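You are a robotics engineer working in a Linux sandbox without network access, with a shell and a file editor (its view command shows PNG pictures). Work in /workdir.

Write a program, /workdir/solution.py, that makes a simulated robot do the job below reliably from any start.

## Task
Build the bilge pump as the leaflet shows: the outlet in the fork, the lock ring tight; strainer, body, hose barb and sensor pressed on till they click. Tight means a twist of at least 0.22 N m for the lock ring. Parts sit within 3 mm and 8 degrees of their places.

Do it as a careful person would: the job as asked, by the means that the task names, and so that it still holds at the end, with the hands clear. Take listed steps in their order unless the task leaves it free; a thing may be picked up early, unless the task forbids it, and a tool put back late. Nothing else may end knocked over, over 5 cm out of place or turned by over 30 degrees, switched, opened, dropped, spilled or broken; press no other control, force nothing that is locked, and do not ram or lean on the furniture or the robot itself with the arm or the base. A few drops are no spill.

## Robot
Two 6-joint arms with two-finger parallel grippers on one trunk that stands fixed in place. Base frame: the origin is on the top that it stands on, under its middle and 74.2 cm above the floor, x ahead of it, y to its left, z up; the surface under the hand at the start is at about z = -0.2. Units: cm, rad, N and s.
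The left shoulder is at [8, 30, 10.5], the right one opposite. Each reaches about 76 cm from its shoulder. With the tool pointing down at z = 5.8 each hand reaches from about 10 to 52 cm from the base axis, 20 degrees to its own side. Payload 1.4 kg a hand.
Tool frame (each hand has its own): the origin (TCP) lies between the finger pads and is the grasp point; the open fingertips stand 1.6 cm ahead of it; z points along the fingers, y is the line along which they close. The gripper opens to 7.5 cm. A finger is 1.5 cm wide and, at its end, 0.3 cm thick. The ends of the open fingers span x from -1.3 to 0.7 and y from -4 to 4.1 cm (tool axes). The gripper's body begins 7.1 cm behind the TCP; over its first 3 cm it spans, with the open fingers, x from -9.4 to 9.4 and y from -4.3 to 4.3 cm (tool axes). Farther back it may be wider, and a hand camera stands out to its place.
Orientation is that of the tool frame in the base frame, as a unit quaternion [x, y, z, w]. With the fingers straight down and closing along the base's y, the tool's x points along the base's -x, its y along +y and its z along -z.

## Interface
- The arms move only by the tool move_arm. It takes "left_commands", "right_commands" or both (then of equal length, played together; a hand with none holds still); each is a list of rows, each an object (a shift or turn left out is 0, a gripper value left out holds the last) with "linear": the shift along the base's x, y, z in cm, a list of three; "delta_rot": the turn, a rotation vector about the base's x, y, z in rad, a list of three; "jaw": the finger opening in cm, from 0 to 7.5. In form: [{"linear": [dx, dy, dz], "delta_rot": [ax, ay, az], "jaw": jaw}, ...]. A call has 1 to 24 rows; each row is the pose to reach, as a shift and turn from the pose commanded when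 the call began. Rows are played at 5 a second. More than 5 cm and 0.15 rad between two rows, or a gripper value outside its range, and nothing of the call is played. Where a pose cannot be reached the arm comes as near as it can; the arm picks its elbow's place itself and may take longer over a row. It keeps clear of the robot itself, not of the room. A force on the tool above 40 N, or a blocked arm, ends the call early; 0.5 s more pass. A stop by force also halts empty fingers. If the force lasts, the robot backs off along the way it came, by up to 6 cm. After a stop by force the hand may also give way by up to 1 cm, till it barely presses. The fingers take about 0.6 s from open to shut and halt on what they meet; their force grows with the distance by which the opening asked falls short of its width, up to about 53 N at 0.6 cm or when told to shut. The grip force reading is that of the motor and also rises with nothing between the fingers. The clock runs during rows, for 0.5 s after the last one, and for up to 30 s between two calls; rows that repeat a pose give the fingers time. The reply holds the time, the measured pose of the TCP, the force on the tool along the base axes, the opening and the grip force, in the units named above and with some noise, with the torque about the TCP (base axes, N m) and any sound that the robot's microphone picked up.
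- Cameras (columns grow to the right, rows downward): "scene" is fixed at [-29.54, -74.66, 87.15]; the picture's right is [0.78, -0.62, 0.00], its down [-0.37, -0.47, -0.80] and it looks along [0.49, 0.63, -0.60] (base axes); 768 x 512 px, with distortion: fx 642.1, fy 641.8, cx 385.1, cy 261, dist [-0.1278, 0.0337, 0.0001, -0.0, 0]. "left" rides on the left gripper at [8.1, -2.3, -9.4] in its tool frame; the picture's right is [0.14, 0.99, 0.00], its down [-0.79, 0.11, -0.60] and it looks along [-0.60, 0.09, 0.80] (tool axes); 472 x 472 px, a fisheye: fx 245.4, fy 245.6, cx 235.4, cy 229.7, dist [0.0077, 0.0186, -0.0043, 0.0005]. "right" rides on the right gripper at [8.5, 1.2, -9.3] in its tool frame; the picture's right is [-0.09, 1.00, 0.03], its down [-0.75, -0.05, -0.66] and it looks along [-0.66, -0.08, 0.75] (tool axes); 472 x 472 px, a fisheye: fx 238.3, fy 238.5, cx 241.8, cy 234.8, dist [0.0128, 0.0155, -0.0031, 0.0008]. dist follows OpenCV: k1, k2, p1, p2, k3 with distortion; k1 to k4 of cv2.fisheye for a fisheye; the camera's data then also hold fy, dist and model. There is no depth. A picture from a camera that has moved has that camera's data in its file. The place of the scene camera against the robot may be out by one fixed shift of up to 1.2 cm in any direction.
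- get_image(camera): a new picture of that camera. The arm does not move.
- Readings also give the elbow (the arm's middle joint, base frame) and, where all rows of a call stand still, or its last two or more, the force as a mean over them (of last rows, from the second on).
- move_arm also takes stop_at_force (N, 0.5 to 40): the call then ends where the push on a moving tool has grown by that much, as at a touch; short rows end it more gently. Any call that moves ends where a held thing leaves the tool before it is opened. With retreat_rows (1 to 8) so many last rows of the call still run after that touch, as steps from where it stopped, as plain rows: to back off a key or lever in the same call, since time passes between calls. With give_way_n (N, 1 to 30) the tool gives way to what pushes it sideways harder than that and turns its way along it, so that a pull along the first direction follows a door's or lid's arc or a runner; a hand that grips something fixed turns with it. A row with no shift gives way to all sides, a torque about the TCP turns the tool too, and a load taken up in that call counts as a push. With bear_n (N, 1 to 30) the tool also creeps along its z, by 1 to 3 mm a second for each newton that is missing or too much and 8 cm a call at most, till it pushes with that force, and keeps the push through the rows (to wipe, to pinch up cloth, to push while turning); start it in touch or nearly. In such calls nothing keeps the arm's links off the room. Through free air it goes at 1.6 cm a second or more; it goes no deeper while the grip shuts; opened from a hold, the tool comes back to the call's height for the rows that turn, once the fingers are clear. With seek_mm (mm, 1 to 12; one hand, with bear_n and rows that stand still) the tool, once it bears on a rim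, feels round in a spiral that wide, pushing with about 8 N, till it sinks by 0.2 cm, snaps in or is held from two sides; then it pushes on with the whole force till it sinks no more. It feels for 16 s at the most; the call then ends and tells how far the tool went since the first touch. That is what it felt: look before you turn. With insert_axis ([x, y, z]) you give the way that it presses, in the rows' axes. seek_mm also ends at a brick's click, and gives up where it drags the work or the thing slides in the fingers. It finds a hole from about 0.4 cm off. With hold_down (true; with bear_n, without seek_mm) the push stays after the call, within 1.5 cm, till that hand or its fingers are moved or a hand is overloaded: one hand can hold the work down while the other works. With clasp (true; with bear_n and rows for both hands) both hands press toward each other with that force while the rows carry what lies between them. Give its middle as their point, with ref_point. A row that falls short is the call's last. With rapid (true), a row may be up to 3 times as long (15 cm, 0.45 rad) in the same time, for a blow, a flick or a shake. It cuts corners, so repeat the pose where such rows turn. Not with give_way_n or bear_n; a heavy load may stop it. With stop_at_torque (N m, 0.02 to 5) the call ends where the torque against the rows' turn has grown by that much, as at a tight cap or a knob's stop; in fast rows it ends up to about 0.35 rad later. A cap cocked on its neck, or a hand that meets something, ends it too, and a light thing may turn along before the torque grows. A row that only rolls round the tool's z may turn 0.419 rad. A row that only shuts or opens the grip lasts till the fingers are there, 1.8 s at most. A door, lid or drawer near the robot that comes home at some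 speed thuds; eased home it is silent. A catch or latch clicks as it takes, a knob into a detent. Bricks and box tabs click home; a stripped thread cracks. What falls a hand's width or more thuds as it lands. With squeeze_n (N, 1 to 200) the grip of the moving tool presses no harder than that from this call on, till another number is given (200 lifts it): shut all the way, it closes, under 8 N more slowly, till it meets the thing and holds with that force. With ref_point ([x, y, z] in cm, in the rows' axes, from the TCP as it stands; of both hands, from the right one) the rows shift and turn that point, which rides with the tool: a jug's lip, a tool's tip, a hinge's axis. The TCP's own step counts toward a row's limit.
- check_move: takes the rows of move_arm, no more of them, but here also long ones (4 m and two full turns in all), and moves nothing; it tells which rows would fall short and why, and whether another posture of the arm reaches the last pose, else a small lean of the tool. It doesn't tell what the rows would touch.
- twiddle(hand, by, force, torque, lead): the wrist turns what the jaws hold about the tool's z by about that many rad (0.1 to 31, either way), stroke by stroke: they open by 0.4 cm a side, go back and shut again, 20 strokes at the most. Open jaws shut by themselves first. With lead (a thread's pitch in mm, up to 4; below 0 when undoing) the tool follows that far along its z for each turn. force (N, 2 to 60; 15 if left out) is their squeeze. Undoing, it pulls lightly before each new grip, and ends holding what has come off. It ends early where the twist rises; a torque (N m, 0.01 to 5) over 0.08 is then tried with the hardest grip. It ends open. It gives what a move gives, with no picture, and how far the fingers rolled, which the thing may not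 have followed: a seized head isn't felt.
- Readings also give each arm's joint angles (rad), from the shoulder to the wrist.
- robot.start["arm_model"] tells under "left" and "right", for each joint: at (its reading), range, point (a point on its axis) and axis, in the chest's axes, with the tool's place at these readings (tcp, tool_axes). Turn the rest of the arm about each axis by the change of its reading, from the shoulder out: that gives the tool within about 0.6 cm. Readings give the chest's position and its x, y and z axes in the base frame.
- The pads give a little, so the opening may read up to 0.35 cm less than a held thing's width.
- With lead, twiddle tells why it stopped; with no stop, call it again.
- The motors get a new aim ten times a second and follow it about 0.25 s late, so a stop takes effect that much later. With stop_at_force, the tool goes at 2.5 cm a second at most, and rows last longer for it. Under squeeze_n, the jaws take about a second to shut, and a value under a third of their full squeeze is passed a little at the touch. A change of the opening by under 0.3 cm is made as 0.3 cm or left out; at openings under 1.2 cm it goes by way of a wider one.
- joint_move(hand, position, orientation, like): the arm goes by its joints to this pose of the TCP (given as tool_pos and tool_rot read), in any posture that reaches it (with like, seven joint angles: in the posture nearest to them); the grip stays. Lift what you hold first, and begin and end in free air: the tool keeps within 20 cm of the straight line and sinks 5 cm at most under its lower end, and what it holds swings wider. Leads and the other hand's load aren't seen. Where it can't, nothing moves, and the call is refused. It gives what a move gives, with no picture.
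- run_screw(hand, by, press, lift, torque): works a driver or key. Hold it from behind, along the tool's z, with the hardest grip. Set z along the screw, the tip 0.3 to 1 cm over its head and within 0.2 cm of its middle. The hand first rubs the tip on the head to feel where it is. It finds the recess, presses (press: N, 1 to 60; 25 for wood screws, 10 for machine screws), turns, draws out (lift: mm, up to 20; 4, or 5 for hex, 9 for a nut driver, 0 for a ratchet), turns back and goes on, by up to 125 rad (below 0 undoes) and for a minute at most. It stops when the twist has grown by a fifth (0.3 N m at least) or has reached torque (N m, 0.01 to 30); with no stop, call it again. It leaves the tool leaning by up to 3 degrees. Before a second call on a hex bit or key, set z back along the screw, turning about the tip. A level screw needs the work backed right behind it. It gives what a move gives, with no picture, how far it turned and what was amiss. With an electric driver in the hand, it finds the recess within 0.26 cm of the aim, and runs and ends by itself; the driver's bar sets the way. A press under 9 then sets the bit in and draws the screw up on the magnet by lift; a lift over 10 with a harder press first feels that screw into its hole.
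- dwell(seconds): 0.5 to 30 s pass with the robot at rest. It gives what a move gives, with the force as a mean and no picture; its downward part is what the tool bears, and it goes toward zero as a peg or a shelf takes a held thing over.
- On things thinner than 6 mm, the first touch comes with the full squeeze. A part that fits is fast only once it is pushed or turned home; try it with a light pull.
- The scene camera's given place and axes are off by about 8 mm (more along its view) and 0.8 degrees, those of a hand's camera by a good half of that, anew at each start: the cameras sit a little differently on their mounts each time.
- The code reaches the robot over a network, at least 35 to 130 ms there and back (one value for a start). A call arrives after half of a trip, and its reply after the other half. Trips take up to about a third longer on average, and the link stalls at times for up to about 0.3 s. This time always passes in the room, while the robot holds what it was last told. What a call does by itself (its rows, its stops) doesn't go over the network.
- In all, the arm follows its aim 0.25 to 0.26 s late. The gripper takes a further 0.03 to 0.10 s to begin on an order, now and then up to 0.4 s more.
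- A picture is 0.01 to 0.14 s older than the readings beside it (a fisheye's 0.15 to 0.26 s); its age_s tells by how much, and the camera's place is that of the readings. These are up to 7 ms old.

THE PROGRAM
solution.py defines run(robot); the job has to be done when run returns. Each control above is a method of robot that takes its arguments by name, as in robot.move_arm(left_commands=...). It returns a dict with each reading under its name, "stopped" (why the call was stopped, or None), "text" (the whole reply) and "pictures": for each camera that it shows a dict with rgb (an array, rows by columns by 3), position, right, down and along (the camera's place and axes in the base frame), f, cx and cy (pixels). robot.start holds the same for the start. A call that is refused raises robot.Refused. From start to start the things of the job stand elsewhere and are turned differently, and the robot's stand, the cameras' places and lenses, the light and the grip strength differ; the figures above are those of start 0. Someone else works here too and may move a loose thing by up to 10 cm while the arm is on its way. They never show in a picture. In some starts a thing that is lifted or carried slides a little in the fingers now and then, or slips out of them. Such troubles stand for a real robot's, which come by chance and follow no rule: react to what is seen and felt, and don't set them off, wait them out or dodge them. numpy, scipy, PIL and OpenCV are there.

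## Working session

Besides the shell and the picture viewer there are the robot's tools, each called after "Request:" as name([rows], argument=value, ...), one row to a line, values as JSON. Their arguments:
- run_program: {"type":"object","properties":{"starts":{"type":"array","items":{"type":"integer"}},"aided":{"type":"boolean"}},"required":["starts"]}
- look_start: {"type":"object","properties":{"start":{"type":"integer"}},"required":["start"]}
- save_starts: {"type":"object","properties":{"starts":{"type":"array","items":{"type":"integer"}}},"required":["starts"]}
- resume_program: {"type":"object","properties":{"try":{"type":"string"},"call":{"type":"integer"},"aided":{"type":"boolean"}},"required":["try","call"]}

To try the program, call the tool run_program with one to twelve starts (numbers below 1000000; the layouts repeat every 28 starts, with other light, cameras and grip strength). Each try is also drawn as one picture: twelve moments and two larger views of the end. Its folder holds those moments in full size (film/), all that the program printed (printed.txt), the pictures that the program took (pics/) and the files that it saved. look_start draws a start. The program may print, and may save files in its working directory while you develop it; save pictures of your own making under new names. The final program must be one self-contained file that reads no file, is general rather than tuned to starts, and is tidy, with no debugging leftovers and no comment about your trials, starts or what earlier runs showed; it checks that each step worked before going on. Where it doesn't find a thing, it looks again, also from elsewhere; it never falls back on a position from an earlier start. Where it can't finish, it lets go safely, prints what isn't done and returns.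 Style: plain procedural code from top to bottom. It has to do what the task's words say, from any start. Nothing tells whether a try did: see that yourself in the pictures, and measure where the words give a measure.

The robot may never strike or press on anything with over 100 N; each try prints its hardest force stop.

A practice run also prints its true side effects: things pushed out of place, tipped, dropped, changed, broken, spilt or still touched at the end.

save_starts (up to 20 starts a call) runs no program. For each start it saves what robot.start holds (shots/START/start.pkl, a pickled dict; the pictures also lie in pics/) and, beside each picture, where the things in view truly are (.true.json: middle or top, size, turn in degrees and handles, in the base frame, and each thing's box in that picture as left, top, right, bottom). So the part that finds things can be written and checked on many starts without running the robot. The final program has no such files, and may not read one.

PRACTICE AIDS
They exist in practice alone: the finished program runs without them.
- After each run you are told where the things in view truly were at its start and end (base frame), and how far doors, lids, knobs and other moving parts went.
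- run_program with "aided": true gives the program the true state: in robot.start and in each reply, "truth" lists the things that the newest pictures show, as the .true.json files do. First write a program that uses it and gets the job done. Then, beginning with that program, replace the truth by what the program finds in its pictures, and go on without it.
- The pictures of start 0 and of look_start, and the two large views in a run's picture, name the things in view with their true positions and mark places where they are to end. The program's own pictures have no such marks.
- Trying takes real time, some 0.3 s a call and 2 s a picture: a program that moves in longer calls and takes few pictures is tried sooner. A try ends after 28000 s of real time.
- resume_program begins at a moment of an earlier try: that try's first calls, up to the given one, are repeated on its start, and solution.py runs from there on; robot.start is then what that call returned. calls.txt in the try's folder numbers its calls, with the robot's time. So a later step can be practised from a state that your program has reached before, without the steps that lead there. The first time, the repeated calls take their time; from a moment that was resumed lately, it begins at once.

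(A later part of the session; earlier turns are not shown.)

```bash
cd /workdir && cat src/70_motion.py src/75_planning.py
```

```text
# ---------------------------------------------------------------- moving the arms
# A joint follows its aim only once the aim leads by its friction, and pushes back like a spring.

FRICTION = np.array([0.0042, 0.0045, 0.009, 0.0095, 0.0095, 0.0075])
DROOP = np.array([0, -0.0025, -0.0015, 0, 0, 0])
STIFFNESS = np.array([80, 80, 80, 10, 10, 10]) * 100.0  # N cm / rad
ROOM = 0.04  # rad kept from the joints' limits


class Setback(Exception):
    """A step went wrong and may be tried again."""


def friction(arm, q):
    """The lead that each joint needs; the shoulder's grows with its load."""
    return FRICTION + [0, 0.0075, 0, 0, 0, 0] * np.abs(gravity_levers(arm, q))


def note(job, reply):
    """Takes over the readings of a reply."""
    job.reply = reply
    heard = str(reply.get("heard"))
    job.clicks += heard.count("snap") + heard.count("click") - heard.count("pop")
    for arm in job.arms:
        q = np.array(reply[arm.name + "_joint angles"])[JOINTS]
        T, J = forward(arm, q)
        q += np.linalg.pinv(J[:3]) @ (reply[arm.name + "_tool_pos"] - T[:3, 3])
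        arm.play, arm.q = np.clip(arm.play + (q - arm.q) / 0.003, -1, 1), q
        arm.jaw = reply[arm.name + "_gripper_width"]
    debug_reply(job, reply)


def rows_for(arm, aims, jaw=None):
    origin, rows = forward(arm, arm.aim)[0], []
    for aim in aims:
        T = forward(arm, aim)[0]
        rows.append({"linear": (T - origin)[:3, 3].tolist(), "delta_rot": untwist(T @ inv(origin))[3:].tolist()})
        if jaw is not None:
            rows[-1]["jaw"] = float(np.clip(jaw, 0, 7.5))
    return rows


def in_steps(arm, waypoints, pace):
    """The way through these joint angles, in steps of at most pace cm."""
    path = []
    for a, b in zip(waypoints, waypoints[1:]):
        speeds = np.array([forward(arm, q)[1] @ (b - a) for q in (a, (a + b) / 2, b)])
        count = max(np.linalg.norm(speeds[:, :3], axis=1).max() / pace, np.linalg.norm(speeds[:, 3:], axis=1).max() / 0.135)
        path += list(np.linspace(a, b, int(count) + 2)[1:])
    return path


def last_short_row(reply):
    """The number of the last row that a reply names as falling short, or 0."""
    text = "".join(str(reply[key]) for key in reply if "fall short" in key or "out of reach" in key)
    return max(map(int, re.findall(r"\d+", text.split("(")[0])), default=0)


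def play(job, arm, aims, jaw=None, **options):
    """Plays joint aims as rows."""
    aims = in_steps(arm, [arm.aim] + [np.clip(aim, arm.limits[:, 0] + 0.005, arm.limits[:, 1] - 0.005) for aim in aims], 4.5)
    for first in range(0, len(aims), 24):
        chunk = aims[first:first + 24]
        reply = job.robot.move_arm(**{arm.name + "_commands": rows_for(arm, chunk, jaw)}, **options)
        arm.aim = chunk[-1]
        note(job, reply)
        if reply["stopped"] or last_short_row(reply) == len(chunk):
            if "left the tool" not in str(reply["stopped"]):
                job.mishaps.append(true_tool(arm, job.estimate, aims[-1], 0))
            arm.aim, arm.adrift = arm.q.copy(), True
            raise Setback(reply["stopped"] or "the arm fell short")


def find_aim(job, arm):
    """Finds where the joints are aimed after a stop, as the middle of a small move to and fro."""
    aim, lags = arm.aim, []
    for way in (1, -1):
        play(job, arm, [aim + way * np.array([1, -1, 1, -1, 1, 1]) * (2 * friction(arm, aim) + 0.005)] * 2)
        lags.append(arm.aim - arm.q - DROOP)
    debug("find_aim", np.mean(lags, 0))
    arm.aim, arm.adrift = arm.aim - np.mean(lags, 0), False


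def follow(job, arm, waypoints, pace=4.0, jaw=None):
    """Moves through these joint angles, leading each joint by its friction."""
    aims, lead, last = [], np.zeros(6), arm.q
    for goal in waypoints:
        lead = np.clip((goal - last) / 0.002, -1, 1)
        aims += [q + DROOP + lead * friction(arm, q) for q in in_steps(arm, [last, goal], pace)]
        last = goal
    play(job, arm, aims, jaw)
    short = np.linalg.norm((forward(arm, last)[0] - forward(arm, arm.q)[0])[:3, 3])
    if short > 1.3 or any("leant on" in key for key in job.reply):
        job.mishaps.append(true_tool(arm, job.estimate, last, 0))
        relax(job, arm)
        raise Setback("the arm is blocked")


def posture(job, arm, T):
    q = joints_for(job, arm, T, arm.play)
    if joint_room(arm, q) < 0:
        raise Setback("a pose is out of reach")
    return q


def reach(job, arm, T, pace=1.6, jaw=None):
    """Moves the tool in a straight line."""
    here = tool_pose(job, arm)
    way = untwist(inv(here) @ T)
    poses = [here @ twist(way * k) for k in np.linspace(0, 1, int(np.linalg.norm(way * [1, 1, 1, 11.3, 11.3, 11.3]) / 1.5) + 2)[1:]]
    follow(job, arm, [posture(job, arm, U) for U in poses], pace, jaw)


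def line_up(job, arm, point, target, height, tolerance):
    """Brings a point of the tool to where the shoulder alone will lower it by height onto the target.
    Only the three big joints move, each only while it is off, so that the wrist stays exactly as it is."""
    ways, wrist = np.zeros(3), arm.q[3:]
    for _ in range(7):
        T, J = tool_pose(job, arm), forward(arm, arm.q)[1][:, :3]
        levers = J[:3] + np.cross(J[3:].T, T[:3, :3] @ point).T
        turns = np.linalg.solve(levers, target - apply(T, point)) + [0, height / levers[2, 1], 0]
        last, ways = ways, np.sign(turns) * (np.linalg.norm(levers * turns, axis=0) > [tolerance, 0.12, 1.3 * tolerance])
        debug("   settle", np.linalg.norm(levers, axis=0) * turns)
        if not ways.any():
            return
        leads = np.where(ways == last, (arm.aim - arm.q - DROOP)[:3], ways * friction(arm, arm.q)[:3])
        play(job, arm, [np.r_[arm.q[:3] + np.abs(ways) * (turns + np.clip(leads, -0.022, 0.022)), wrist] + DROOP] * 2)


def dip(job, arm, depth):
    """Lowers the tool by the shoulder alone."""
    turn = -depth / forward(arm, arm.q)[1][2, 1]
    play(job, arm, [arm.q + DROOP + np.eye(6)[1] * (k * turn + np.sign(turn) * friction(arm, arm.q)[1]) for k in (0.5, 1)])


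def pushing(arm, q, point, force):
    """The aim at which this point of the tool, held at the joint angles q, pushes with this force."""
    T, J = forward(arm, q)
    return q + DROOP + J.T @ np.r_[force, np.cross(T[:3, :3] @ point, force)] / STIFFNESS


def relax(job, arm):
    play(job, arm, [arm.q + DROOP])


def grip(job, arm, jaw, squeeze=200):
    play(job, arm, [arm.aim] * 2, jaw, squeeze_n=squeeze)


def take_picture(job, arm):
    time.sleep(0.25)  # a picture is that much older than its readings
    return dict(job.robot.get_image(camera=arm.name)["pictures"][arm.name], play=arm.play)


def look(job, arm):
    return make_view(arm, take_picture(job, arm))


def hand_points(arm, jaw):
    """Points on the outside of the fingers, the gripper's body and the camera, in the tool frame."""
    points = [(x, side * (jaw / 2 + y * (0.3 + 0.7 * (x - far) / (0.65 - far))), z) for side in (-1, 1)
              for z, far, y in ((1.5, -0.55, 0.3), (0.3, -1.7, 0.5), (-1, -2.9, 0.75), (-2.8, -4.7, 1.6), (-4.6, -6.5, 2.5))
              for x in np.linspace(far, 0.65, 4)]
    points += list(itertools.product((-9.6, -6, -3, 0.4), (-5, -1.7, 1.7, 5), (-5.1, -7.5, -10)))
    points += list(itertools.product((-8.5, -0.5), (-3.5, 0, 3.5), (-13, -17, -21)))
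    return np.vstack([points, arm.mount[:3, 3] + list(itertools.product((-1.5, 2.5), (-2, 2), (-2.5, 1.5)))])


def wrist_points(job, arm, q):
    """Points on the motor that stands out behind the wrist, in the base frame."""
    points = list(itertools.product((-14.5, -11.5, -8.5), (-3.3, 0, 3.3), (-13, -16.5, -20)))
    return apply(true_tool(arm, job.estimate, np.r_[q[:4], np.pi / 2, 0], 0), np.array(points))


def crowding(maps, points):
    """For each of the MARGINS, how deep the points would dip into things."""
    return np.maximum(maps[(slice(None),) + cells(points)] - points[:, 2], 0).max(1)


def raised(arm, q, height):
    """A posture like q with the tool at this height, leaning forward and nearer to mid reach as far as that takes."""
    T = forward(arm, q)[0]
    if T[2, 3] >= height:
        return q
    outward = (T[:3, 3] - arm.points[0]) * [1, 1, 0]
    step = unit(outward) * (1 if np.linalg.norm(outward) < 18 else -0.5)
    for k in range(12):
        R = rot(np.cross(unit(outward), [0, 0, 0.04 * k])) @ T[:3, :3]
        high = inverse(arm, pose(R, np.r_[T[:2, 3], height] + k * step))
        if joint_room(arm, high) > ROOM and self_room(arm, high) > 2:
            return high
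    return raised(arm, q, height - 2)


def reachable(job, arm, T):
    """Asks the robot whether the tool can come down to this pose, and notes the pose as a mishap if not."""
    park(job, but=arm)
    descent = [joints_for(job, arm, shift(z=height) @ T) for height in (4.5, 2.2, 0, -0.3)]
    descent = [q for q in descent if joint_room(arm, q) > ROOM] + [posture(job, arm, T)]
    aims = np.r_[np.linspace(arm.aim, raised(arm, descent[0], 14), 13)[1:], descent]
    reply = job.robot.check_move(**{arm.name + "_commands": rows_for(arm, aims, None if arm.held else 7.5)})
    if last_short_row(reply) > 12:
        debug("unreachable", T[:3, 3], descent[-1], reply["text"])
        job.mishaps.append(T)
    return last_short_row(reply) <= 12


def park(job, but=None):
    """Draws the hands back from the work, once the table is mapped."""
    for arm in job.arms:
        if arm is not but and job.clutter is not None and (arm.adrift or np.abs(arm.q - arm.rest).max() > 0.15):
            travel_joints(job, arm, arm.rest)


def travel(job, arm, T, jaw=None):
    """Moves the tool to a pose, over everything that stands in the way."""
    park(job, but=arm)
    travel_joints(job, arm, posture(job, arm, T), jaw)


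def route_cost(job, arm, waypoints, points, maps):
    """How close the wrist and these points of the tool come to things on the way through these joint angles."""
    path = in_steps(arm, [arm.q] + waypoints, 2)
    swept = [np.vstack([apply(true_tool(arm, job.estimate, q, 0), points), wrist_points(job, arm, q)]) for q in path]
    dips = np.array([crowding(maps, X - [0, 0, 1.5]) for X in swept])
    room = min(arm_room(job, arm, q) for q in path)
    return dips.max(0).sum() + 0.1 * dips.sum() + 3 * max(4 - room, 0) + 0.01 * len(path) + len(waypoints)


def travel_joints(job, arm, goal, jaw=None):
    """Moves to these joint angles by the clearest way: low or high, straight or with the arm tucked in."""
    if arm.adrift:
        play(job, arm, [raised(arm, arm.q, 16)])
        find_aim(job, arm)
    points, maps = hand_points(arm, max(arm.jaw, jaw or 0)), height_maps(job, None)
    if arm.held:
        points = np.vstack([points, corners(job, arm.held.name, arm.held.pose)])
    far = np.linalg.norm((forward(arm, goal)[0] - forward(arm, arm.q)[0])[:2, 3]) > 4
    routes = []
    for height in points[:, 2].max() + np.array([8, 11, 14.5] if far else [0, 8, 11, 14.5]):
        a, b = raised(arm, arm.q, height), raised(arm, goal, height)
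        routes += [[a, b, goal], [a] + [np.r_[q[0], arm.tucked[1:5], q[5]] for q in (a, b)] + [b, goal]]
    follow(job, arm, min(routes, key=lambda route: route_cost(job, arm, route, points, maps)), jaw=jaw)
    arm.adrift = (np.abs(arm.aim - arm.q - DROOP) > friction(arm, arm.q) + 0.015).any()


# ---------------------------------------------------------------- choosing grasps and ways

def part(seat, entry, catch, grips, turns=24, push=None, lean=0.75, wall=0, soft=False):
    return SimpleNamespace(seat=seat, entry=entry, catch=catch, grips=grips, turns=turns, push=push, lean=lean,
                           wall=wall, soft=soft)


# The parts in the leaflet's order. seat: x and z of its place on the plate; entry: how far above
# that it meets what it goes on; catch: how far above that it stops without a push or a turn;
# grips: height on the part, how far the fingertips reach past that, width there, and the headings
# of the line between the fingers; turns: the number of headings in which it fits; lean: the most
# that the hand may lean; wall: the radius of a ring that is taken by its wall; soft: it squashes.
ROUND = np.arange(24) * np.pi / 12
PARTS = {
    "strainer": part((0, 0.6), 0.33, 0.08, [(1.15, 0.7, 6.0, ROUND)], push="click"),
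    "impeller": part((0, 1.4), 1.8, 1.35, [(1.95, 0.65, 1.34, ROUND)], push="tight"),
    "body": part((0, 1.4), 1.0, 0.12, [(4.5, 1.0, 5.2, ROUND[abs(np.sin(ROUND)) > 0.45]), (5.0, 0.7, 5.2, ROUND)],
                 turns=1, push="click"),
    "seal ring": part((0, 7.0), 0.62, 0.5, [(0.33, 0.15, 0.45, ROUND)], wall=2.42),
    "cartridge": part((0, 5.6), 1.8, 0.05, [(4.2, 1.0, 3.93, ROUND)]),
    "lock ring": part((0, 6.42), 5.6, 0.68, [(1.15, 0.7, 5.95, ROUND)]),
    "insert": part((OUTLET_X, 5.45), 0.8, 0.05, [(1.85, 0.3, 1.17, ROUND), (0.93, 0.4, 2.3, ROUND)], lean=0.4, soft=True),
    "hose barb": part((OUTLET_X, 5.2), 2.6, 0.15, [(3.1, 0.6, 1.9, ROUND), (0.9, 0.6, 3.19, ROUND)], push="click"),
    "sensor": part((CRADLE_X, 0.6), 0.8, 0.12, [(2.6, 1.0, 3.18, ROUND[::12]), (2.6, 1.0, 5.18, ROUND[6::12])],
                   turns=2, push="click")}
SLACK = 1.6  # cm by which the fingers open wider than a part
NO_WAY = SimpleNamespace(cost=np.inf, grasp=None, goal=None, rest=None)


def seat_pose(job, name):
    x, z = PARTS[name].seat
    return shift(x * job.scale, 0, z * job.scale)


def off_seat(job, name, place):
    """The shift from the middle of a part in its seat to its middle at this place."""
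    return middle(job, name, place - plate_pose(job.estimate) @ seat_pose(job, name))


def pose_cost(job, arm, T, jaw, maps, rise):
    """How awkward a tool pose is that must be reached from rise cm above; infinite if it can't be."""
    if np.linalg.norm((T[:3, 3] - arm.points[0])[:2]) > 62:
        return np.inf
    lean, line_of_sight = np.pi - tilt_of(T), np.linspace([0, 0, 2], arm.mount[:3, 3], 9)[4:8]
    cost = crowding(maps, apply(T, hand_points(arm, jaw))) @ [20, 4, 1, 0.15] + 1.5 * lean ** 2 + 0.3 * lean
    cost += crowding(maps, apply(T, line_of_sight) - [0, 0, 1]) @ [2, 0, 1, 0]
    cost += sum(4 * np.exp(-np.square((T - U)[:2] * [3, 3, 3, 0.3]).sum()) for U in job.mishaps)
    if cost > 12:
        return np.inf
    for U in (shift(z=rise) @ T, T):
        q = joints_for(job, arm, U)
        if joint_room(arm, q) < ROOM or q[2] < 0.35:
            return np.inf
        cost += 0.03 / joint_room(arm, q) + 0.08 * q[5] ** 2 + 4 * max(0.95 - q[2], 0)
        if U[0, 3] < 25:
            cost += 1.5 * max(1.8 - self_room(arm, q), 0) ** 2
        if U[1, 3] * arm.side < -8:
            cost += max(5 - arm_room(job, arm, q), 0) ** 2
    cost += crowding(maps, wrist_points(job, arm, q)) @ [20, 4, 1, 0.5]
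    return cost if cost < 25 else np.inf


def fingers_fit(job, name, hold, width, jaw):
    """Whether the fingers can close on a part without meeting another piece of it first."""
    x, y, z = corners(job, name, inv(hold)).T
    swept = (np.abs(y) > width / 2 + 0.3) & (np.abs(y) < jaw / 2 + 0.75 - 0.3 * z)
    return not (swept & (z < 1.55) & (x < 0.75) & (x > 0.87 * z - 1.95)).any()


def grasps(job, name, place, maps):
    """All ways to take a part from this place, the best first."""
    found, wall = [], PARTS[name].wall * job.scale
    leans = {lean: 2 * (lean > 0.6) for lean in (0, 0.18, 0.36, 0.54, 0.7, -0.18, -0.36) if abs(lean) < PARTS[name].lean}
    if tilt_of(place) > 0.7:
        leans = dict.fromkeys((0, 0.3, -0.3, 0.55, -0.55, 0.66, -0.66, 0.76, -0.76), 0)
    for rank, (height, depth, width, yaws) in enumerate(PARTS[name].grips):
        width, jaw = width * job.scale, min(width * job.scale + SLACK, 7.5)
        for yaw, side in itertools.product(yaws, {-wall, wall}):
            across = np.array([np.cos(yaw), np.sin(yaw), 0])
            pinch, across = side * across + [0, 0, height * job.scale], place[:3, :3] @ across
            for lean in leans if abs(across[2]) < 0.55 else ():
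                R = rot([0, 0, heading(across) - np.pi / 2]) @ rot([np.arcsin(across[2]), 0, 0]) @ rot([0, -lean, 0])
                T = pose(R @ DOWN, apply(place, pinch)) @ shift(-0.05, 0, depth - 1.5 - 0.4 * abs(lean))
                for arm in job.arms if fingers_fit(job, name, inv(place) @ T, width, jaw) else ():
                    cost = pose_cost(job, arm, T, jaw, maps, 4.5) + 3 * across[2] ** 2 + rank + leans[lean]
                    if cost < np.inf:
                        found.append(SimpleNamespace(arm=arm, hold=inv(place) @ T, pinch=pinch, width=width, jaw=jaw, cost=cost))
    return sorted(found, key=lambda grasp: grasp.cost)


def best_carry(job, options, goals, maps, rise, limit=np.inf):
    """The cheapest pair of one of the grasps and one of the goals, which are pairs of a pose and its cost."""
    best = NO_WAY
    for grasp in options:
        for goal, extra in goals if grasp.cost < min(best.cost - 0.3, limit) else ():
            if (goal @ grasp.hold)[2, 2] < -0.55:
                cost = grasp.cost + extra + pose_cost(job, grasp.arm, goal @ grasp.hold, grasp.jaw - 0.5, maps, rise)
                if cost < best.cost:
                    best = SimpleNamespace(cost=cost, grasp=grasp, goal=goal, rest=None)
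    return best


def carry_to_seat(job, name, place, maps):
    """The best carry from this place to the seat. Where there is none, the cost tells how far off one is."""
    options, turns = grasps(job, name, place, maps), PARTS[name].turns
    seat = plate_pose(job.estimate) @ seat_pose(job, name)
    goals = [(seat @ upright((0, 0, 0), 2 * np.pi * i / turns), 0) for i in range(turns) if tilt_of(place) < 0.7]
    carry = best_carry(job, options[:60], goals, maps, PARTS[name].entry + 1.2)
    if carry.grasp:
        return carry
    cost = min((grasp.cost + 30 * (4 - tilt_of(grasp.hold)) for grasp in options), default=np.inf)
    return SimpleNamespace(cost=cost, grasp=None, goal=None, rest=None)


def free_spots(job, maps):
    """Roomy spots on the table: in reach of each arm, and of both."""
    room = CELL * cv2.distanceTransform(np.uint8(job.bare & (maps[0] < job.estimate[2] + 0.3)), cv2.DIST_L2, 5)
    spots = []
    for away in (reaches(job)[:1], reaches(job)[1:], reaches(job)) * 2:
        merit = (np.minimum(room, 8) - 0.3 * np.maximum(away.max(0) - 29, 0) - 0.6 * np.maximum(23 - away.min(0), 0)
                 - 0.04 * np.linalg.norm(GRID[..., :2] - job.estimate[:2], axis=2))
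        merit[(room < 3.5) | (GRID[..., 0] < 15)] = -99
        for spot in spots:
            merit[np.linalg.norm(GRID[..., :2] - spot[:2], axis=2) < 7] = -99
        if merit.max() > 0:
            spots.append(GRID.reshape(-1, 3)[merit.argmax()] + [0, 0, job.estimate[2]])
    return spots


def carries_to_table(job, name, options, maps, tilt=0.0, turn=0.0):
    """The best carries that leave a part resting in this way on a free spot. It may be let go a little askew."""
    carries = []
    askew = (0, 0.15, 0.3, 0.42) if not tilt and any(tilt_of(grasp.hold) < 2.5 for grasp in options) else (0,)
    for spot, yaws in itertools.product(free_spots(job, maps), ROUND[::2, None] if tilt else [ROUND[::2]]):
        goals = [resting(job, name, spot, yaw, tilt + extra, turn) for yaw in yaws for extra in askew]
        costs = [crowding(maps, corners(job, name, shift(z=0.2) @ goal)) @ [20, 20, 5, 1] + 6 * (tilt_of(goal) - tilt) ** 2
                 for goal in goals]
        carry = best_carry(job, options[:40], [pair for pair in zip(goals, costs) if pair[1] < 5], maps, 3)
        if carry.grasp:
            carry.rest = carry.goal if tilt else upright(np.r_[carry.goal[:2, 3], spot[2]], heading(carry.goal[:, 0]))
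            carries.append(carry)
    return sorted(carries, key=lambda carry: carry.cost)


def next_carry(job, name):
    """Where to take a part next: to its seat, or to a spot from which that is easier."""
    maps, place = height_maps(job, name), job.places[name]
    best = direct = carry_to_seat(job, name, place, maps)
    if direct.cost < 6:
        return direct
    options, turn = grasps(job, name, place, maps), -heading(-place[2]) if tilt_of(place) > 0.7 else 0
    for rest in [(0, turn)] + [rest for rest in RESTS[name] if rest[0] < tilt_of(place) + 0.3]:
        least = direct.cost - 2
        for carry in carries_to_table(job, name, options, maps, *rest):
            if carry.cost < least - 0.5:
                cost = carry.cost + carry_to_seat(job, name, carry.rest, maps).cost
                if cost < least:
                    least, best = cost, carry
        if best.grasp and best.grasp.cost < 4:
            break
    return best
```

```bash
cd /workdir && sed -n 1,290p src/80_steps.py
```

```text
# ---------------------------------------------------------------- looking round

# Poses of the left arm: distance from its foot, bearing, height, lean and roll. The right one mirrors them.
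SURVEY = [(32, -0.35, 19, 0.35, -0.35), (32, -0.84, 19, 0.35, 0), (24, -0.96, 16, 0.14, 0.7), (19, -1.13, 16, 0.05, -0.44),
          (15, -0.35, 15.5, 0.03, 0), (18, 0.75, 16, 0.05, 0.17), (28, 0.4, 18, 0.3, 0), (28, 0, 17, 0.17, -1.05)]
SECOND_SURVEY = [(30, 0.7, 18, 0.3, 0.6), (34, 0.1, 19, 0.45, 0.3), (34, -0.6, 19, 0.45, 0.7), (30, -1.0, 18, 0.3, -0.9),
                 (22, -0.6, 16, 0.1, -1.7), (20, -1.2, 16, 0.05, 1.4), (26, -0.2, 16, 0.1, 1.7)]
REST, TUCKED = (25, 0.8, 17, 0.17, 0), (20, 0, 17, 0.45, 0)


def survey_joints(arm, distance, bearing, height, lean, roll):
    T = upright(arm.points[0] * [1, 1, 0], bearing * arm.side) @ pose(rot([0, -lean, 0]), (distance, 0, height))
    return inverse(arm, T @ pose(rot([0, 0, roll * arm.side]) @ DOWN))


def look_round(job, arm, stops):
    """Views of the table from above, with the hand's camera."""
    park(job)
    pictures = []
    for stop in stops:
        follow(job, arm, [survey_joints(arm, *stop)], jaw=7.5)
        pictures.append(take_picture(job, arm))
    follow(job, arm, [arm.rest])
    if arm.wood is None:
        calibrate_camera(arm, pictures)
    return [make_view(arm, picture) for picture in pictures]


def survey(job):
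    """Finds the plate and the parts, and maps the table."""
    views, found = [], False
    for stops in (SURVEY, SECOND_SURVEY):
        views += [view for arm in job.arms for view in look_round(job, arm, stops)]
        found = found or find_plate(job, views)
        names = ("cartridge", "sensor", "strainer", "body", "lock ring", "seal ring", "insert", "hose barb", "impeller")
        if found and all([name in job.places or find_part(job, name, views) for name in names]):
            break
    if not found:
        raise Setback("the plate is not to be seen")
    map_clutter(job, views)


def seek(job, name):
    """Looks for a missing part: from where the hands are, then from one place after another."""
    views = [look(job, arm) for arm in job.arms]
    if find_part(job, name, views, 0.35):
        return
    for stops, least in ((SURVEY, 0.23), (SECOND_SURVEY, 0.18)):
        for arm in job.arms:
            views += look_round(job, arm, stops)
            if find_part(job, name, views, least + 0.05):
                return
        if find_part(job, name, views, least, 0.12):
            return
    raise Setback("it is not to be seen")


def sight_part(job, view, name, sigma=0.5):
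    """Refines the place of a loose part; tells whether it is still about where it was."""
    place = job.places[name]
    for guess, wobble in ((settled(job, name, place), 0.01), (place, 0.1)):
        found = fit_loose(job, view, name, [guess], sigma, wobble)
        debug_fit("part " + name, view, [(job.shapes[name], found)], found.place[:3, 3] - place[:3, 3], corners(job, name, found.place)[:, 2].min() - job.estimate[2], tilt_of(found.place))
        if found.score > 0.15 and found.edges > 0.52:
            job.places[name] = found.place
            return True
    return False


def check_neighbours(job, view, name):
    """Notes the new place of any other part that has been moved from or to the surroundings of this one."""
    eye = inv(camera_pose(view, job.estimate))
    for other in sorted(set(job.places) - {name}):
        points = apply(eye, corners(job, other, job.places[other])[::8])
        near = np.linalg.norm(job.places[other][:2, 3] - job.places[name][:2, 3]) < 16
        if near and in_sight(view, view.hand + placed(surroundings(job, other), eye), points, 2).mean() > 0.8:
            place = job.places[other]
            if fit_loose(job, view, other, [place], 0.6).score < 0.1 and not find_part(job, other, [view]):
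                job.places[other] = place


# ---------------------------------------------------------------- taking and putting down

def holding(name, grasp, T):
    """What is known of a part that has the pose T in the tool's frame."""
    return SimpleNamespace(name=name, pose=T, taken=T, pinch=apply(T, grasp.pinch), width=grasp.width, jaw=grasp.jaw)


def pick(job, name, grasp):
    """Takes a part with this grasp, after two looks from close above it; tells whether it came up."""
    arm, planned = grasp.arm, job.places[name]
    travel(job, arm, shift(z=4.5) @ planned @ grasp.hold, 7.5)
    for height, jaw in ((2.2, grasp.jaw), (0.6, None)):
        view = look(job, arm)
        sight_plate(job, view)
        if not sight_part(job, view, name):
            find_part(job, name, [view])
            raise Setback("it is no longer where it was")
        if np.linalg.norm(untwist(inv(planned) @ job.places[name]) * [1, 1, 1, 5, 5, 5]) > 2:
            raise Setback("it has moved")
        T = job.places[name] @ grasp.hold
        if jaw:
            check_neighbours(job, view, name)
            if pose_cost(job, arm, T, jaw, height_maps(job, name), 0) > max(grasp.cost + 6, 10):
                raise Setback("there is no room for the hand")
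        reach(job, arm, shift(z=height + 1.6) @ T, jaw=jaw)
        reach(job, arm, shift(z=height) @ T)
    pinch = apply(inv(grasp.hold), grasp.pinch)
    reach(job, arm, shift(z=0.05) @ T, 0.3)
    line_up(job, arm, pinch, apply(T, pinch), 0, 0.1)
    job.handled.add(name)
    for squeeze in (3, 3) if PARTS[name].soft else (200,):
        grip(job, arm, 0, squeeze)
    if PARTS[name].soft and arm.jaw > grasp.width + 0.4:  # caught by its flange
        grip(job, arm, grasp.jaw)
        dip(job, arm, -0.3)
        grip(job, arm, 0, 3)
    debug("gripped", name, arm.jaw, grasp.width, job.reply[arm.name + "_gripper_force"], debug_truth(job, 0, name))
    if abs(arm.jaw - grasp.width) > min(0.6, 0.6 * grasp.width):
        job.mishaps.append(T)
        raise Setback("the fingers did not close on it")
    held = inv(tool_pose(job, arm)) @ job.places.pop(name)
    arm.held = holding(name, grasp, shift(y=-apply(held, grasp.pinch)[1]) @ held)
    return lift(job, arm)


def sight_held(job, arm, least=0.3):
    """Finds how the part lies in the fingers, and returns the view."""
    held, view = arm.held, look(job, arm)
    scenery = placed(surroundings(job, held.name), inv(camera_pose(view, job.estimate)))
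    A, fits = adjoint(inv(held.taken) @ shift(*held.pinch)), []
    squash = np.clip(0.985 - arm.jaw / held.width, 0, 0.18) * PARTS[held.name].soft
    shape = placed(job.shapes[held.name], pose(np.eye(3) - squash * np.outer(held.taken[1, :3], held.taken[1, :3])))
    for sigmas in ((0.2, 0.08, 0.2, 0.008, 0.015, 0.015), (0.6, 0.2, 0.6, 0.06, 0.2, 0.1)):
        cov = A @ spread(*sigmas) @ A.T
        if squash:  # its size in the picture tells little about its distance
            ray = np.r_[unit((inv(held.taken) @ arm.mount)[:3, 3]), 0, 0, 0]
            cov = inv(inv(cov) + np.outer(ray, ray) / (0.2 * sigmas[0]) ** 2)
        fits.append(fit(view, shape, [inv(arm.mount) @ held.taken], cov, view.hand, scenery))
        if len(fits) == 1:
            fits.append(fit(view, shape, [inv(arm.mount) @ held.pose], cov, view.hand, scenery, coarse=False))
    found = max(fits[:2], key=lambda trial: trial.score)
    slid = fits[2].score > 1.15 * found.score
    found = fits[2] if slid else found
    debug_fit("held " + held.name, view, [(shape, found)], untwist(inv(held.taken) @ arm.mount @ found.pose), arm.jaw, "SLID" * int(slid))
    if found.edges < least or arm.jaw < 0.5 * held.width:
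        raise Setback("it is not held as it should be")
    held.pose = arm.mount @ found.pose
    if slid:
        slide, held.taken = untwist(shift(*-held.pinch) @ held.pose @ inv(held.taken) @ shift(*held.pinch)), held.pose
        if least and np.linalg.norm(slide * [1, 1, 1, 2, 2, 0]) > 0.55:
            raise Setback("it has slid in the fingers")
    view.hand = view.hand + placed(shape, found.pose)
    return view


def gap(job, arm, T):
    """How far the held part is above where it would be at the tool pose T."""
    debug("   gap", ((tool_pose(job, arm) - T) @ arm.held.pose)[:3, 3], job.reply[arm.name + "_wrist_force"][2], debug_truth(job, 0, arm.held.name))
    return ((tool_pose(job, arm) - T) @ arm.held.pose)[2, 3]


def draw_up(job, arm, height):
    """Raises the tool by this much, or as far as the arm can."""
    T = tool_pose(job, arm)
    for rise in np.arange(height, 0, -1):
        if joint_room(arm, joints_for(job, arm, shift(z=rise) @ T)) > 0.025:
            reach(job, arm, shift(z=rise) @ T)
            break


def release(job, arm, jaw):
    """Opens the fingers this far and draws them up."""
    relax(job, arm)
    grip(job, arm, jaw)
    arm.held = None
    draw_up(job, arm, 3)


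def lift(job, arm):
    """Lifts the held part and tells whether it came up. One that sits fast on the pump is pressed home and let go."""
    name, T = arm.held.name, tool_pose(job, arm)
    offset = off_seat(job, name, T @ arm.held.pose)
    if np.linalg.norm(offset) > 2 or not holds_fast(job, arm):
        draw_up(job, arm, 4)
        return True
    if PARTS[name].push:
        press(job, arm, shift(z=-offset[2]) @ T)
    job.places[name] = tool_pose(job, arm) @ arm.held.pose
    release(job, arm, arm.held.jaw - 0.5)
    return False


def put_down(job, arm, goal, rest):
    """Sets the held part on the table at the goal; from there it settles into the pose rest."""
    name = arm.held.name
    travel(job, arm, shift(z=2.5) @ goal @ inv(arm.held.pose))
    sight_plate(job, sight_held(job, arm, 0))
    T = shift(z=job.estimate[2] - corners(job, name, goal)[:, 2].min()) @ goal @ inv(arm.held.pose)
    for height in np.arange(0.5, -1, -0.25):
        reach(job, arm, shift(z=height) @ T)
        if gap(job, arm, T) > height + (0.25 if height < 0.1 else 0.6):
            break
    job.places[name] = rest
    release(job, arm, arm.held.jaw - 0.5)


# ---------------------------------------------------------------- fitting a part

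def aim_at_seat(job, arm):
    """The tool pose that puts the held part in its seat, from one picture of both."""
    name, view = arm.held.name, sight_held(job, arm)
    found = sight_plate(job, view)
    seat = (camera_pose(view, job.estimate) @ found.pose if found else plate_pose(job.estimate)) @ seat_pose(job, name)
    debug_fit("plate", view, [(pump_solids(job), found)], untwist(inv(plate_pose(job.estimate) @ seat_pose(job, name)) @ seat), job.scale)
    debug("   offset", untwist(inv(seat) @ tool_pose(job, arm) @ arm.held.pose)[:3], debug_truth(job, view, name))
    yaw, turns = heading((inv(seat) @ tool_pose(job, arm) @ arm.held.pose)[:, 0]), PARTS[name].turns
    if turns < 3:
        yaw = round(yaw * turns / (2 * np.pi)) * 2 * np.pi / turns
    return seat @ upright((0, 0, 0), yaw) @ inv(arm.held.pose)


def stir(job, arm, T):
    """Rubs the held part round under a light push, ever harder, and tells whether it slipped off the rim that held it up."""
    point, height = arm.held.pose[:3, 3], gap(job, arm, T)
    for force, yaw in ((1.3, 0), (2, 0.025), (2.6, -0.025), (3.1, 0.05), (3.5, -0.05)):
        q = posture(job, arm, shift(z=height) @ T @ arm.held.pose @ upright((0, 0, 0), yaw) @ inv(arm.held.pose))
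        forces = [(force * np.cos(angle), force * np.sin(angle), -4) for angle in 3 * force + np.arange(7)]
        debug("   stir", force)
        play(job, arm, [pushing(arm, q, point, push) for push in forces + [(0, 0, -4)]])
        if np.linalg.norm(apply(tool_pose(job, arm) - T, point)[:2]) > 0.45:
            break
        if gap(job, arm, T) < height - 0.2:
            return True
    return False


def lower(job, arm, T, catch):
    """Lowers the held part to catch above the tool pose T; tells whether it got there."""
    height, step, rubber = gap(job, arm, T), 0.55, PARTS[arm.held.name].soft or PARTS[arm.held.name].wall
    while height > catch + 0.15:
        goal = max(height - step, catch - 0.25)
        reach(job, arm, shift(z=goal) @ T, 0.4)
        if gap(job, arm, T) > max(goal + 0.25, catch + 0.15) and (rubber or not stir(job, arm, T)):
            return False
        height, step = gap(job, arm, T), 0.8 if goal > 2.5 else 0.55
    return True


def press(job, arm, T):
    """Pushes the held part down ever harder, until it clicks or is home; tells whether it is."""
    point, clicks = arm.held.pose[:3, 3], job.clicks
    start, push = shift(z=-gap(job, arm, T)) @ tool_pose(job, arm), PARTS[arm.held.name].push
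    for force in (9, 15, 19, 23, 26, 29, 32):
        play(job, arm, [pushing(arm, posture(job, arm, shift(z=max(gap(job, arm, T), -0.4)) @ start), point, (0, 0, -force))] * 2)
        if job.clicks > clicks or push == "tight" and gap(job, arm, T) < -0.1:
            break
    follow(job, arm, [posture(job, arm, shift(z=max(gap(job, arm, T), 0)) @ start)])
    return gap(job, arm, T) < 0.2


def holds_fast(job, arm):
    """Whether the held part stays down under a light pull."""
    T, give = tool_pose(job, arm), (forward(arm, arm.q)[1][2] ** 2 / STIFFNESS).sum()
    reach(job, arm, shift(z=np.clip(4 * give, 0.7, 1.15)) @ T)
    return gap(job, arm, T) < 0.35


def install(job, arm, goal):
    """Brings the held part into its seat and lets go of it."""
    name, clicks = arm.held.name, job.clicks
    entry, catch, push = PARTS[name].entry * job.scale, PARTS[name].catch * job.scale, PARTS[name].push
    travel(job, arm, shift(z=entry + 1.2) @ goal @ inv(arm.held.pose))
    T = aim_at_seat(job, arm)
    for ahead, aside in ((0, 0), (0, 0), (0.12, 0), (-0.12, 0), (0, 0.11), (0, -0.11), (0.22, 0), (-0.22, 0)):
        reach(job, arm, shift(z=entry + 0.4) @ T)
        T = aim_at_seat(job, arm)
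        T = shift(*rot([0, 0, heading((T - T @ arm.mount)[:, 3])]) @ [ahead, aside, 0]) @ T
        point = arm.held.pose[:3, 3]
        line_up(job, arm, point, apply(shift(z=entry) @ T, point), 0.25, 0.05)
        dip(job, arm, 0.45)
        if not lower(job, arm, T, catch) and not ((push or name == "lock ring") and holds_fast(job, arm)):
            continue
        home = not push or job.clicks > clicks or press(job, arm, T)
        if job.clicks > clicks or home and push != "click" or (home or push == "tight") and holds_fast(job, arm):
            job.places[name], job.clicks = T @ arm.held.pose, max(job.clicks, clicks + (push == "click"))
            release(job, arm, arm.held.jaw - 0.5)
            return
    raise Setback("it does not go in")
```

```bash
cd /workdir && sed -n 291,560p src/80_steps.py
```

```text
def seated(job, arm, name, tilt=0.12):
    """Whether a picture shows the part in its seat, tilted by no more than this."""
    view = look(job, arm)
    plate = sight_plate(job, view)
    plate = plate.pose if plate else inv(camera_pose(view, job.estimate)) @ plate_pose(job.estimate)
    seat, scenery = plate @ seat_pose(job, name), placed(pump_solids(job), plate)
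    found = fit(view, job.shapes[name], [seat], spread(0.3, 0.3, 0.3, 0.03, 0.03, 0.01), view.hand, scenery)
    error = inv(seat) @ found.pose
    debug_fit("seated " + name, view, [(job.shapes[name], found)], untwist(error), debug_truth(job, view, name))
    job.places[name] = camera_pose(view, job.estimate) @ found.pose
    return found.score > 0.12 and np.linalg.norm(middle(job, name, found.pose - seat)) < 0.3 and tilt_of(error) < tilt


def straddle(job, name, grasp, above):
    """Brings the open fingers round a part that is this far above its seat."""
    hold = shift(z=above) @ seat_pose(job, name) @ grasp.hold
    travel(job, grasp.arm, shift(z=4.5) @ plate_pose(job.estimate) @ hold, grasp.jaw + 0.6)
    reach(job, grasp.arm, shift(z=2) @ plate_pose(job.estimate) @ hold)
    sight_plate(job, look(job, grasp.arm))
    reach(job, grasp.arm, plate_pose(job.estimate) @ hold)


def centre_ring(job, arm):
    """Closes the fingers lightly on the body, from one side after another, till the seal ring lies flat round its lip."""
    body = plate_pose(job.estimate) @ shift(z=0.7) @ seat_pose(job, "body")
    options, lines = grasps(job, "body", body, height_maps(job, "seal ring")), []
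    for attempt in range(6 if options else 0):
        grasp = min(options, key=lambda option: option.cost + 2 * (option.arm is not arm)
                    + sum(8 * 0.25 ** age * (option.hold[:3, 1] @ line) ** 2 for age, line in enumerate(lines)))
        arm, lines = grasp.arm, [grasp.hold[:3, 1]] + lines
        straddle(job, "body", grasp, 0.7)
        grip(job, arm, 0, 10)
        debug("   centre", heading(grasp.hold[:, 1]), arm.jaw, debug_truth(job, 0, "seal ring"))
        release(job, arm, 7.5)
        if attempt and seated(job, arm, "seal ring", 0.045):
            break
    return arm


# ---------------------------------------------------------------- screwing the lock ring down

PITCH, STEP, TIGHT = 0.28, np.pi / 12, 0.5  # cm a turn, rad a move, N m


def best_stroke(job, ring):
    """The grasp on the ring from which it can be turned farthest, and by how many steps."""
    maps, strokes = height_maps(job, "lock ring"), []
    for grasp in grasps(job, "lock ring", ring, maps):
        costs = [pose_cost(job, grasp.arm, ring @ upright((0, 0, -0.5), -k * STEP) @ grasp.hold, 7.5, maps, 1) for k in range(10)]
        strokes += [(max(costs[:steps + 1]) - 0.3 * steps, steps, grasp) for steps in range(2, 10)]
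    cost, steps, grasp = min(strokes, key=lambda stroke: stroke[0], default=(np.inf, 0, None))
    if cost == np.inf:
        raise Setback("there is no room to turn it")
    return grasp, steps


def twisting(arm):
    """The clockwise twist of the wrist beyond its own friction, in N m."""
    return (arm.side * (arm.q[5] - arm.aim[5]) - FRICTION[5]) * STIFFNESS[5] / 100


def tighten(job):
    """Turns the lock ring down, stroke by stroke, until it is tight."""
    name, turned = "lock ring", 0
    top = PARTS[name].catch * job.scale - 0.15
    grasp, steps = best_stroke(job, plate_pose(job.estimate) @ shift(z=top) @ seat_pose(job, name))
    arm = grasp.arm

    def at(angle):
        height = max(top - PITCH * (turned + angle) / (2 * np.pi), 0) - 0.1
        return plate_pose(job.estimate) @ seat_pose(job, name) @ upright((0, 0, height), -angle) @ grasp.hold

    straddle(job, name, grasp, top - 0.1)
    while turned < 30:
        grip(job, arm, 0)
        if abs(arm.jaw - grasp.width) > 0.4:
            raise Setback("the fingers did not close on it")
        angle = 0
        while angle < steps * STEP - 0.01 and twisting(arm) < TIGHT:
            pace = 0.25 if twisting(arm) > 0.35 * TIGHT else 0.5 if turned + angle > 9 else 1
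            angle = min(angle + pace * STEP, steps * STEP)
            reach(job, arm, at(angle), 4)
            debug("   turn", turned + angle, twisting(arm), job.reply[arm.name + "_torque"][2], untwist(inv(at(angle)) @ tool_pose(job, arm))[:3], debug_truth(job, 0, name))
        if twisting(arm) >= TIGHT:
            release(job, arm, 7.5)
            return arm
        relax(job, arm)
        grip(job, arm, 7.5)
        turned += angle
        follow(job, arm, [posture(job, arm, at(back)) for back in np.linspace(angle, 0, 2 * steps + 1)[1:]])
    raise Setback("its thread does not take")


# ---------------------------------------------------------------- the job

def in_the_way(job, name, place, margin):
    """The other loose part that is nearest to this one at this place, if it is within the margin."""
    points = corners(job, name, place)[::3, None, :2]
    gaps = {other: np.linalg.norm(corners(job, other, T)[::3, :2] - points, axis=2).min()
            for other, T in job.places.items() if other != name}
    return [other for other in sorted(gaps, key=gaps.get) if gaps[other] < margin]


def hemmed_in(job):
    """The parts that are much easier to take now than once the pump has grown beside them."""
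    names = []
    for i, name in enumerate(PARTS):
        if name in set(job.places) - job.handled and np.linalg.norm(job.places[name][:2, 3] - job.estimate[:2]) < 15:
            grown = SimpleNamespace(**dict(vars(job), built={other: seat_pose(job, other) for other in list(PARTS)[:i]}, places={}))
            now, later = (min([grasp.cost for grasp in grasps(job, name, job.places[name], height_maps(state, name))] + [20])
                          for state in (job, grown))
            names += [name] * int(later > now + 3)
    return names


def feasible(job, name, carry):
    return all(reachable(job, carry.grasp.arm, T @ carry.grasp.hold) for T in (job.places[name], carry.goal))


def move_aside(job, names):
    """Puts the first of these parts that can be moved on a free spot."""
    for name in names:
        maps, place = height_maps(job, name), job.places[name]
        rest = (tilt_of(place), -heading(-place[2])) if tilt_of(place) > 0.7 else (0, 0)
        for carry in carries_to_table(job, name, grasps(job, name, place, maps), height_maps(job, None), *rest):
            if feasible(job, name, carry):
                if pick(job, name, carry.grasp):
                    put_down(job, carry.grasp.arm, carry.goal, carry.rest)
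                return True
    return False


def finish(job, arm, name):
    """Does what is left to do with a part that has been let go on its seat, and checks that it sits there."""
    if name == "seal ring":
        arm = centre_ring(job, arm)
    if name == "lock ring":
        arm = tighten(job)
    clicked = PARTS[name].push == "click" and job.clicks > clicks_due(job)
    if not (seated(job, arm, name) or clicked):
        raise Setback("it does not sit as it should")
    return True


def fit_part(job, name):
    """One carry of a part towards its seat; tells whether it sits there now."""
    if name not in job.places:
        seek(job, name)
    if name == "seal ring" and np.linalg.norm(off_seat(job, name, job.places[name])[:2]) < 0.35:
        return finish(job, job.arms[0], name)
    seat = plate_pose(job.estimate) @ seat_pose(job, name)
    if PARTS[name].seat[1] < 2 and move_aside(job, in_the_way(job, name, seat, 0.8)):
        return False
    if name == "body" and move_aside(job, hemmed_in(job)):
        return False
    for _ in range(10):
        carry = next_carry(job, name)
        if not carry.grasp or feasible(job, name, carry):
            break
    debug("=====", name, carry.grasp and carry.grasp.arm.name, carry.cost, job.places[name][:3, 3], None if carry.rest is None else (carry.rest[:2, 3], tilt_of(carry.goal)))
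    if carry.cost > 10 and move_aside(job, in_the_way(job, name, job.places[name], 3) + in_the_way(job, name, seat, 3)):
        return False
    if not carry.grasp:
        del job.places[name]
        raise Setback("there is no way to take it")
    arm = carry.grasp.arm
    if pick(job, name, carry.grasp):
        if carry.rest is not None:
            put_down(job, arm, carry.goal, carry.rest)
            return False
        install(job, arm, carry.goal)
    return finish(job, arm, name)


def clicks_due(job):
    return sum(PARTS[name].push == "click" for name in job.built)


def press_again(job):
    """Presses on what is built for as long as a click is missing."""
    stack = [name for name in ("strainer", "body", "cartridge", "lock ring") if name in job.built]
    for name in stack[-1:] * 2 + [name for name in ("hose barb", "sensor") if name in job.built]:
        seat = plate_pose(job.estimate) @ seat_pose(job, name)
        for grasp in grasps(job, name, seat, height_maps(job, name))[:1] if job.clicks < clicks_due(job) else ():
            straddle(job, name, grasp, 0)
            grip(job, grasp.arm, 0)
            grasp.arm.held = holding(name, grasp, inv(grasp.hold))
            press(job, grasp.arm, tool_pose(job, grasp.arm))
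            release(job, grasp.arm, grasp.jaw)


def free_hand(job, arm):
    """Gets a hand clear after a setback: what it holds goes back on the table."""
    held = arm.held
    if held and arm.jaw > 0.5 * held.width and lift(job, arm):
        grasp = SimpleNamespace(arm=arm, hold=inv(held.pose), jaw=held.jaw, cost=0)
        for rest in [(0, 0)] + RESTS[held.name]:
            for carry in carries_to_table(job, held.name, [grasp], height_maps(job, None), *rest):
                if reachable(job, arm, carry.goal @ grasp.hold):
                    return put_down(job, arm, carry.goal, carry.rest)
    if arm.jaw < 7:
        release(job, arm, min(arm.jaw + 1.2, 7.5))
        grip(job, arm, 7.5)


def recover(job):
    for arm in job.arms:
        for _ in range(3):
            try:
                free_hand(job, arm)
                break
            except (Setback, job.robot.Refused) as setback:
                print("Freeing the", arm.name, "hand:", setback)


def build_in(job, name):
    """Fits a part, trying again after setbacks unless the same one keeps coming."""
    setbacks = []
    for _ in range(14):
        debug_checkpoint(job, name)
        try:
            press_again(job)
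            if fit_part(job, name):
                job.built[name] = seat_pose(job, name)
                del job.places[name]
                return
        except (Setback, job.robot.Refused) as setback:
            print("The " + name + ":", setback)
            debug("SETBACK", name, setback)
            recover(job)
            setbacks.append(str(setback))
            if setbacks.count(str(setback)) > 3:
                break
    raise Setback("the " + name + " could not be fitted")


def run(robot):
    arms = [make_arm(robot.start, name, 5 + i * ERROR_SIGMAS.size) for i, name in enumerate(("left", "right"))]
    for arm in arms:
        arm.rest, arm.tucked = survey_joints(arm, *REST), survey_joints(arm, *TUCKED)
    sigmas = np.r_[5, 5, 0.8, 0.3, 0.04, ERROR_SIGMAS.ravel(), ERROR_SIGMAS.ravel()]
    job = SimpleNamespace(robot=robot, arms=arms, places={}, built={}, handled=set(), mishaps=[], clicks=0, clutter=None,
                          estimate=np.zeros(len(sigmas)), cov=np.diag(sigmas ** 2))
    job.estimate[2] = -0.4
    set_scale(job)
    debug_resume(job)
    try:
        survey(job)
        for name in PARTS:
            build_in(job, name)
        press_again(job)
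    except (Setback, robot.Refused) as setback:
        print("Stopped:", setback)
        recover(job)
    try:
        park(job)
    except (Setback, robot.Refused) as setback:
        print("The hands could not be drawn back:", setback)
    missing = [name for name in PARTS if name not in job.built]
    if missing:
        print("Not fitted:", ", ".join(missing))
    if job.clicks < clicks_due(job):
        print("A part has popped off and has not clicked home again.")
    elif not missing:
        print("The pump is built.")
```

```bash
cd /workdir && cat dev/lg.sh; ls runs | tail -14; grep -n -B12 -A3 "SETBACK" runs/033_start116/log.txt | cut -c1-220 | head -70
```

```text
#!/bin/bash
# lg.sh RUN [exclude-regex]
grep -v "${2:-settle\|plate c}" /workdir/runs/$1/log.txt | sed "s/  */ /g; s/\[ /[/g; s/ \]/]/g; s/'TRUE', //; s/\b0\././g; s/, /,/g" | uniq | cut -c1-${3:-150}
032_start97
032_start98
033_start112
033_start113
033_start116
033_start117
033_start118
033_start119
033_start121
033_start123
033_start124
033_start127
033_start132
033_start133
147-261    centre -2.094 4.97 ('TRUE', [35.5, -4.3, 6.9], [6.5, 7.2], -10.0, 0)
148-275    centre 2.618 4.97 ('TRUE', [35.5, -4.2, 6.8], [6.5, 7.1], -10.0, 0)
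149-278 #30 seated seal ring c0.92 e0.85 n162 [ 0.03   0.032  0.024  0.018 -0.02  -0.   ] ('TRUE', [35.5, -4.2, 6.8], [6.5, 7.1], -10.0, 0)
150-278 #31 seated seal ring c0.92 e0.85 n162 [ 0.03   0.029  0.028  0.018 -0.021 -0.   ] ('TRUE', [35.5, -4.2, 6.8], [6.5, 7.1], -10.0, 0)
151-281 CHECKPOINT 208 cartridge cpu 33
152-281 ===== cartridge right 0.53 [ 24.984 -27.994  -0.01 ] None
153-284 #32 part cartridge c0.77 e0.81 n210 [ 0.175  0.152 -0.01 ] 0.073 0.007
154-287 #33 part cartridge c0.73 e0.82 n243 [-0.051  0.058  0.002] 0.071 0.005
155-290    settle [0.003 0.067 0.15 ]
156-291    settle [-0.01   0.069 -0.029]
157-293 gripped cartridge 3.69 3.733 54.2 ('TRUE', [24.8, -28.3, 2.9], [-0.2, 6.0], 22.0, 0)
158-294    >> [('stopped', 'stopped in row 3 (right hand): the held thing left the tool; the commanded pose is now the measured one'), ('stopped in row 3 (right hand)', 'the held thing left the tool; the commanded pose i
159:294 SETBACK cartridge stopped in row 3 (right hand): the held thing left the tool; the commanded pose is now the measured one
160-304 CHECKPOINT 230 cartridge cpu 34
161-304 find cartridge [35.5 -3.5  5.2] 0.0 0.023 [(0.04, 0.36, 65)]
162-304 find cartridge [35.5 -3.5  5.3] 0.0 0.022 [(0.04, 0.36, 73)]
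--
294-524    turn 12.174 0.135 0.13 [0.232 0.007 0.103] ('TRUE', [35.5, -4.2, 6.9], [6.0, 7.9], -129.0, 0)
295-525    turn 12.305 0.225 0.21 [ 0.239 -0.019  0.095] ('TRUE', [35.5, -4.2, 6.9], [6.0, 7.9], -136.0, 0)
296-526    turn 12.37 0.431 0.38 [ 0.248 -0.03   0.128] ('TRUE', [35.5, -4.2, 6.9], [6.0, 7.9], -138.0, 0)
297-526    turn 12.435 0.606 0.51 [ 0.247 -0.073  0.091] ('TRUE', [35.5, -4.2, 6.9], [6.0, 7.9], -141.0, 0)
298-530 #47 seated lock ring c0.67 e0.83 n148 [ 0.046  0.008  0.017  0.005 -0.012  0.   ] ('TRUE', [35.5, -4.2, 6.9], [6.0, 7.9], -141.0, 0)
299-532 CHECKPOINT 407 insert cpu 43
300-532 ===== insert right 0.642 [ 15.706 -10.577  -0.271] None
301-536 #48 part insert c0.97 e0.85 n60 [0.007 0.195 0.032] -0.015 0.0
302-539 #49 part insert c0.98 e0.85 n65 [-0.041  0.051 -0.043] -0.051 0.0
303-542    settle [-0.023 -0.084 -0.184]
304-544    settle [-0.048 -0.094 -0.12 ]
305-545    >> [('stopped', 'stopped in row 2 (right hand): the held thing left the tool; the commanded pose is now the measured one'), ('stopped in row 2 (right hand)', 'the held thing left the tool; the commanded pose i
306:545 SETBACK insert stopped in row 2 (right hand): the held thing left the tool; the commanded pose is now the measured one
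307-556 CHECKPOINT 428 insert cpu 45
308-561 find_aim [-0.007 -0.02   0.028 -0.015 -0.001 -0.004]
309-562 ===== insert right 0.642 [ 15.672 -10.331  -0.282] None
```

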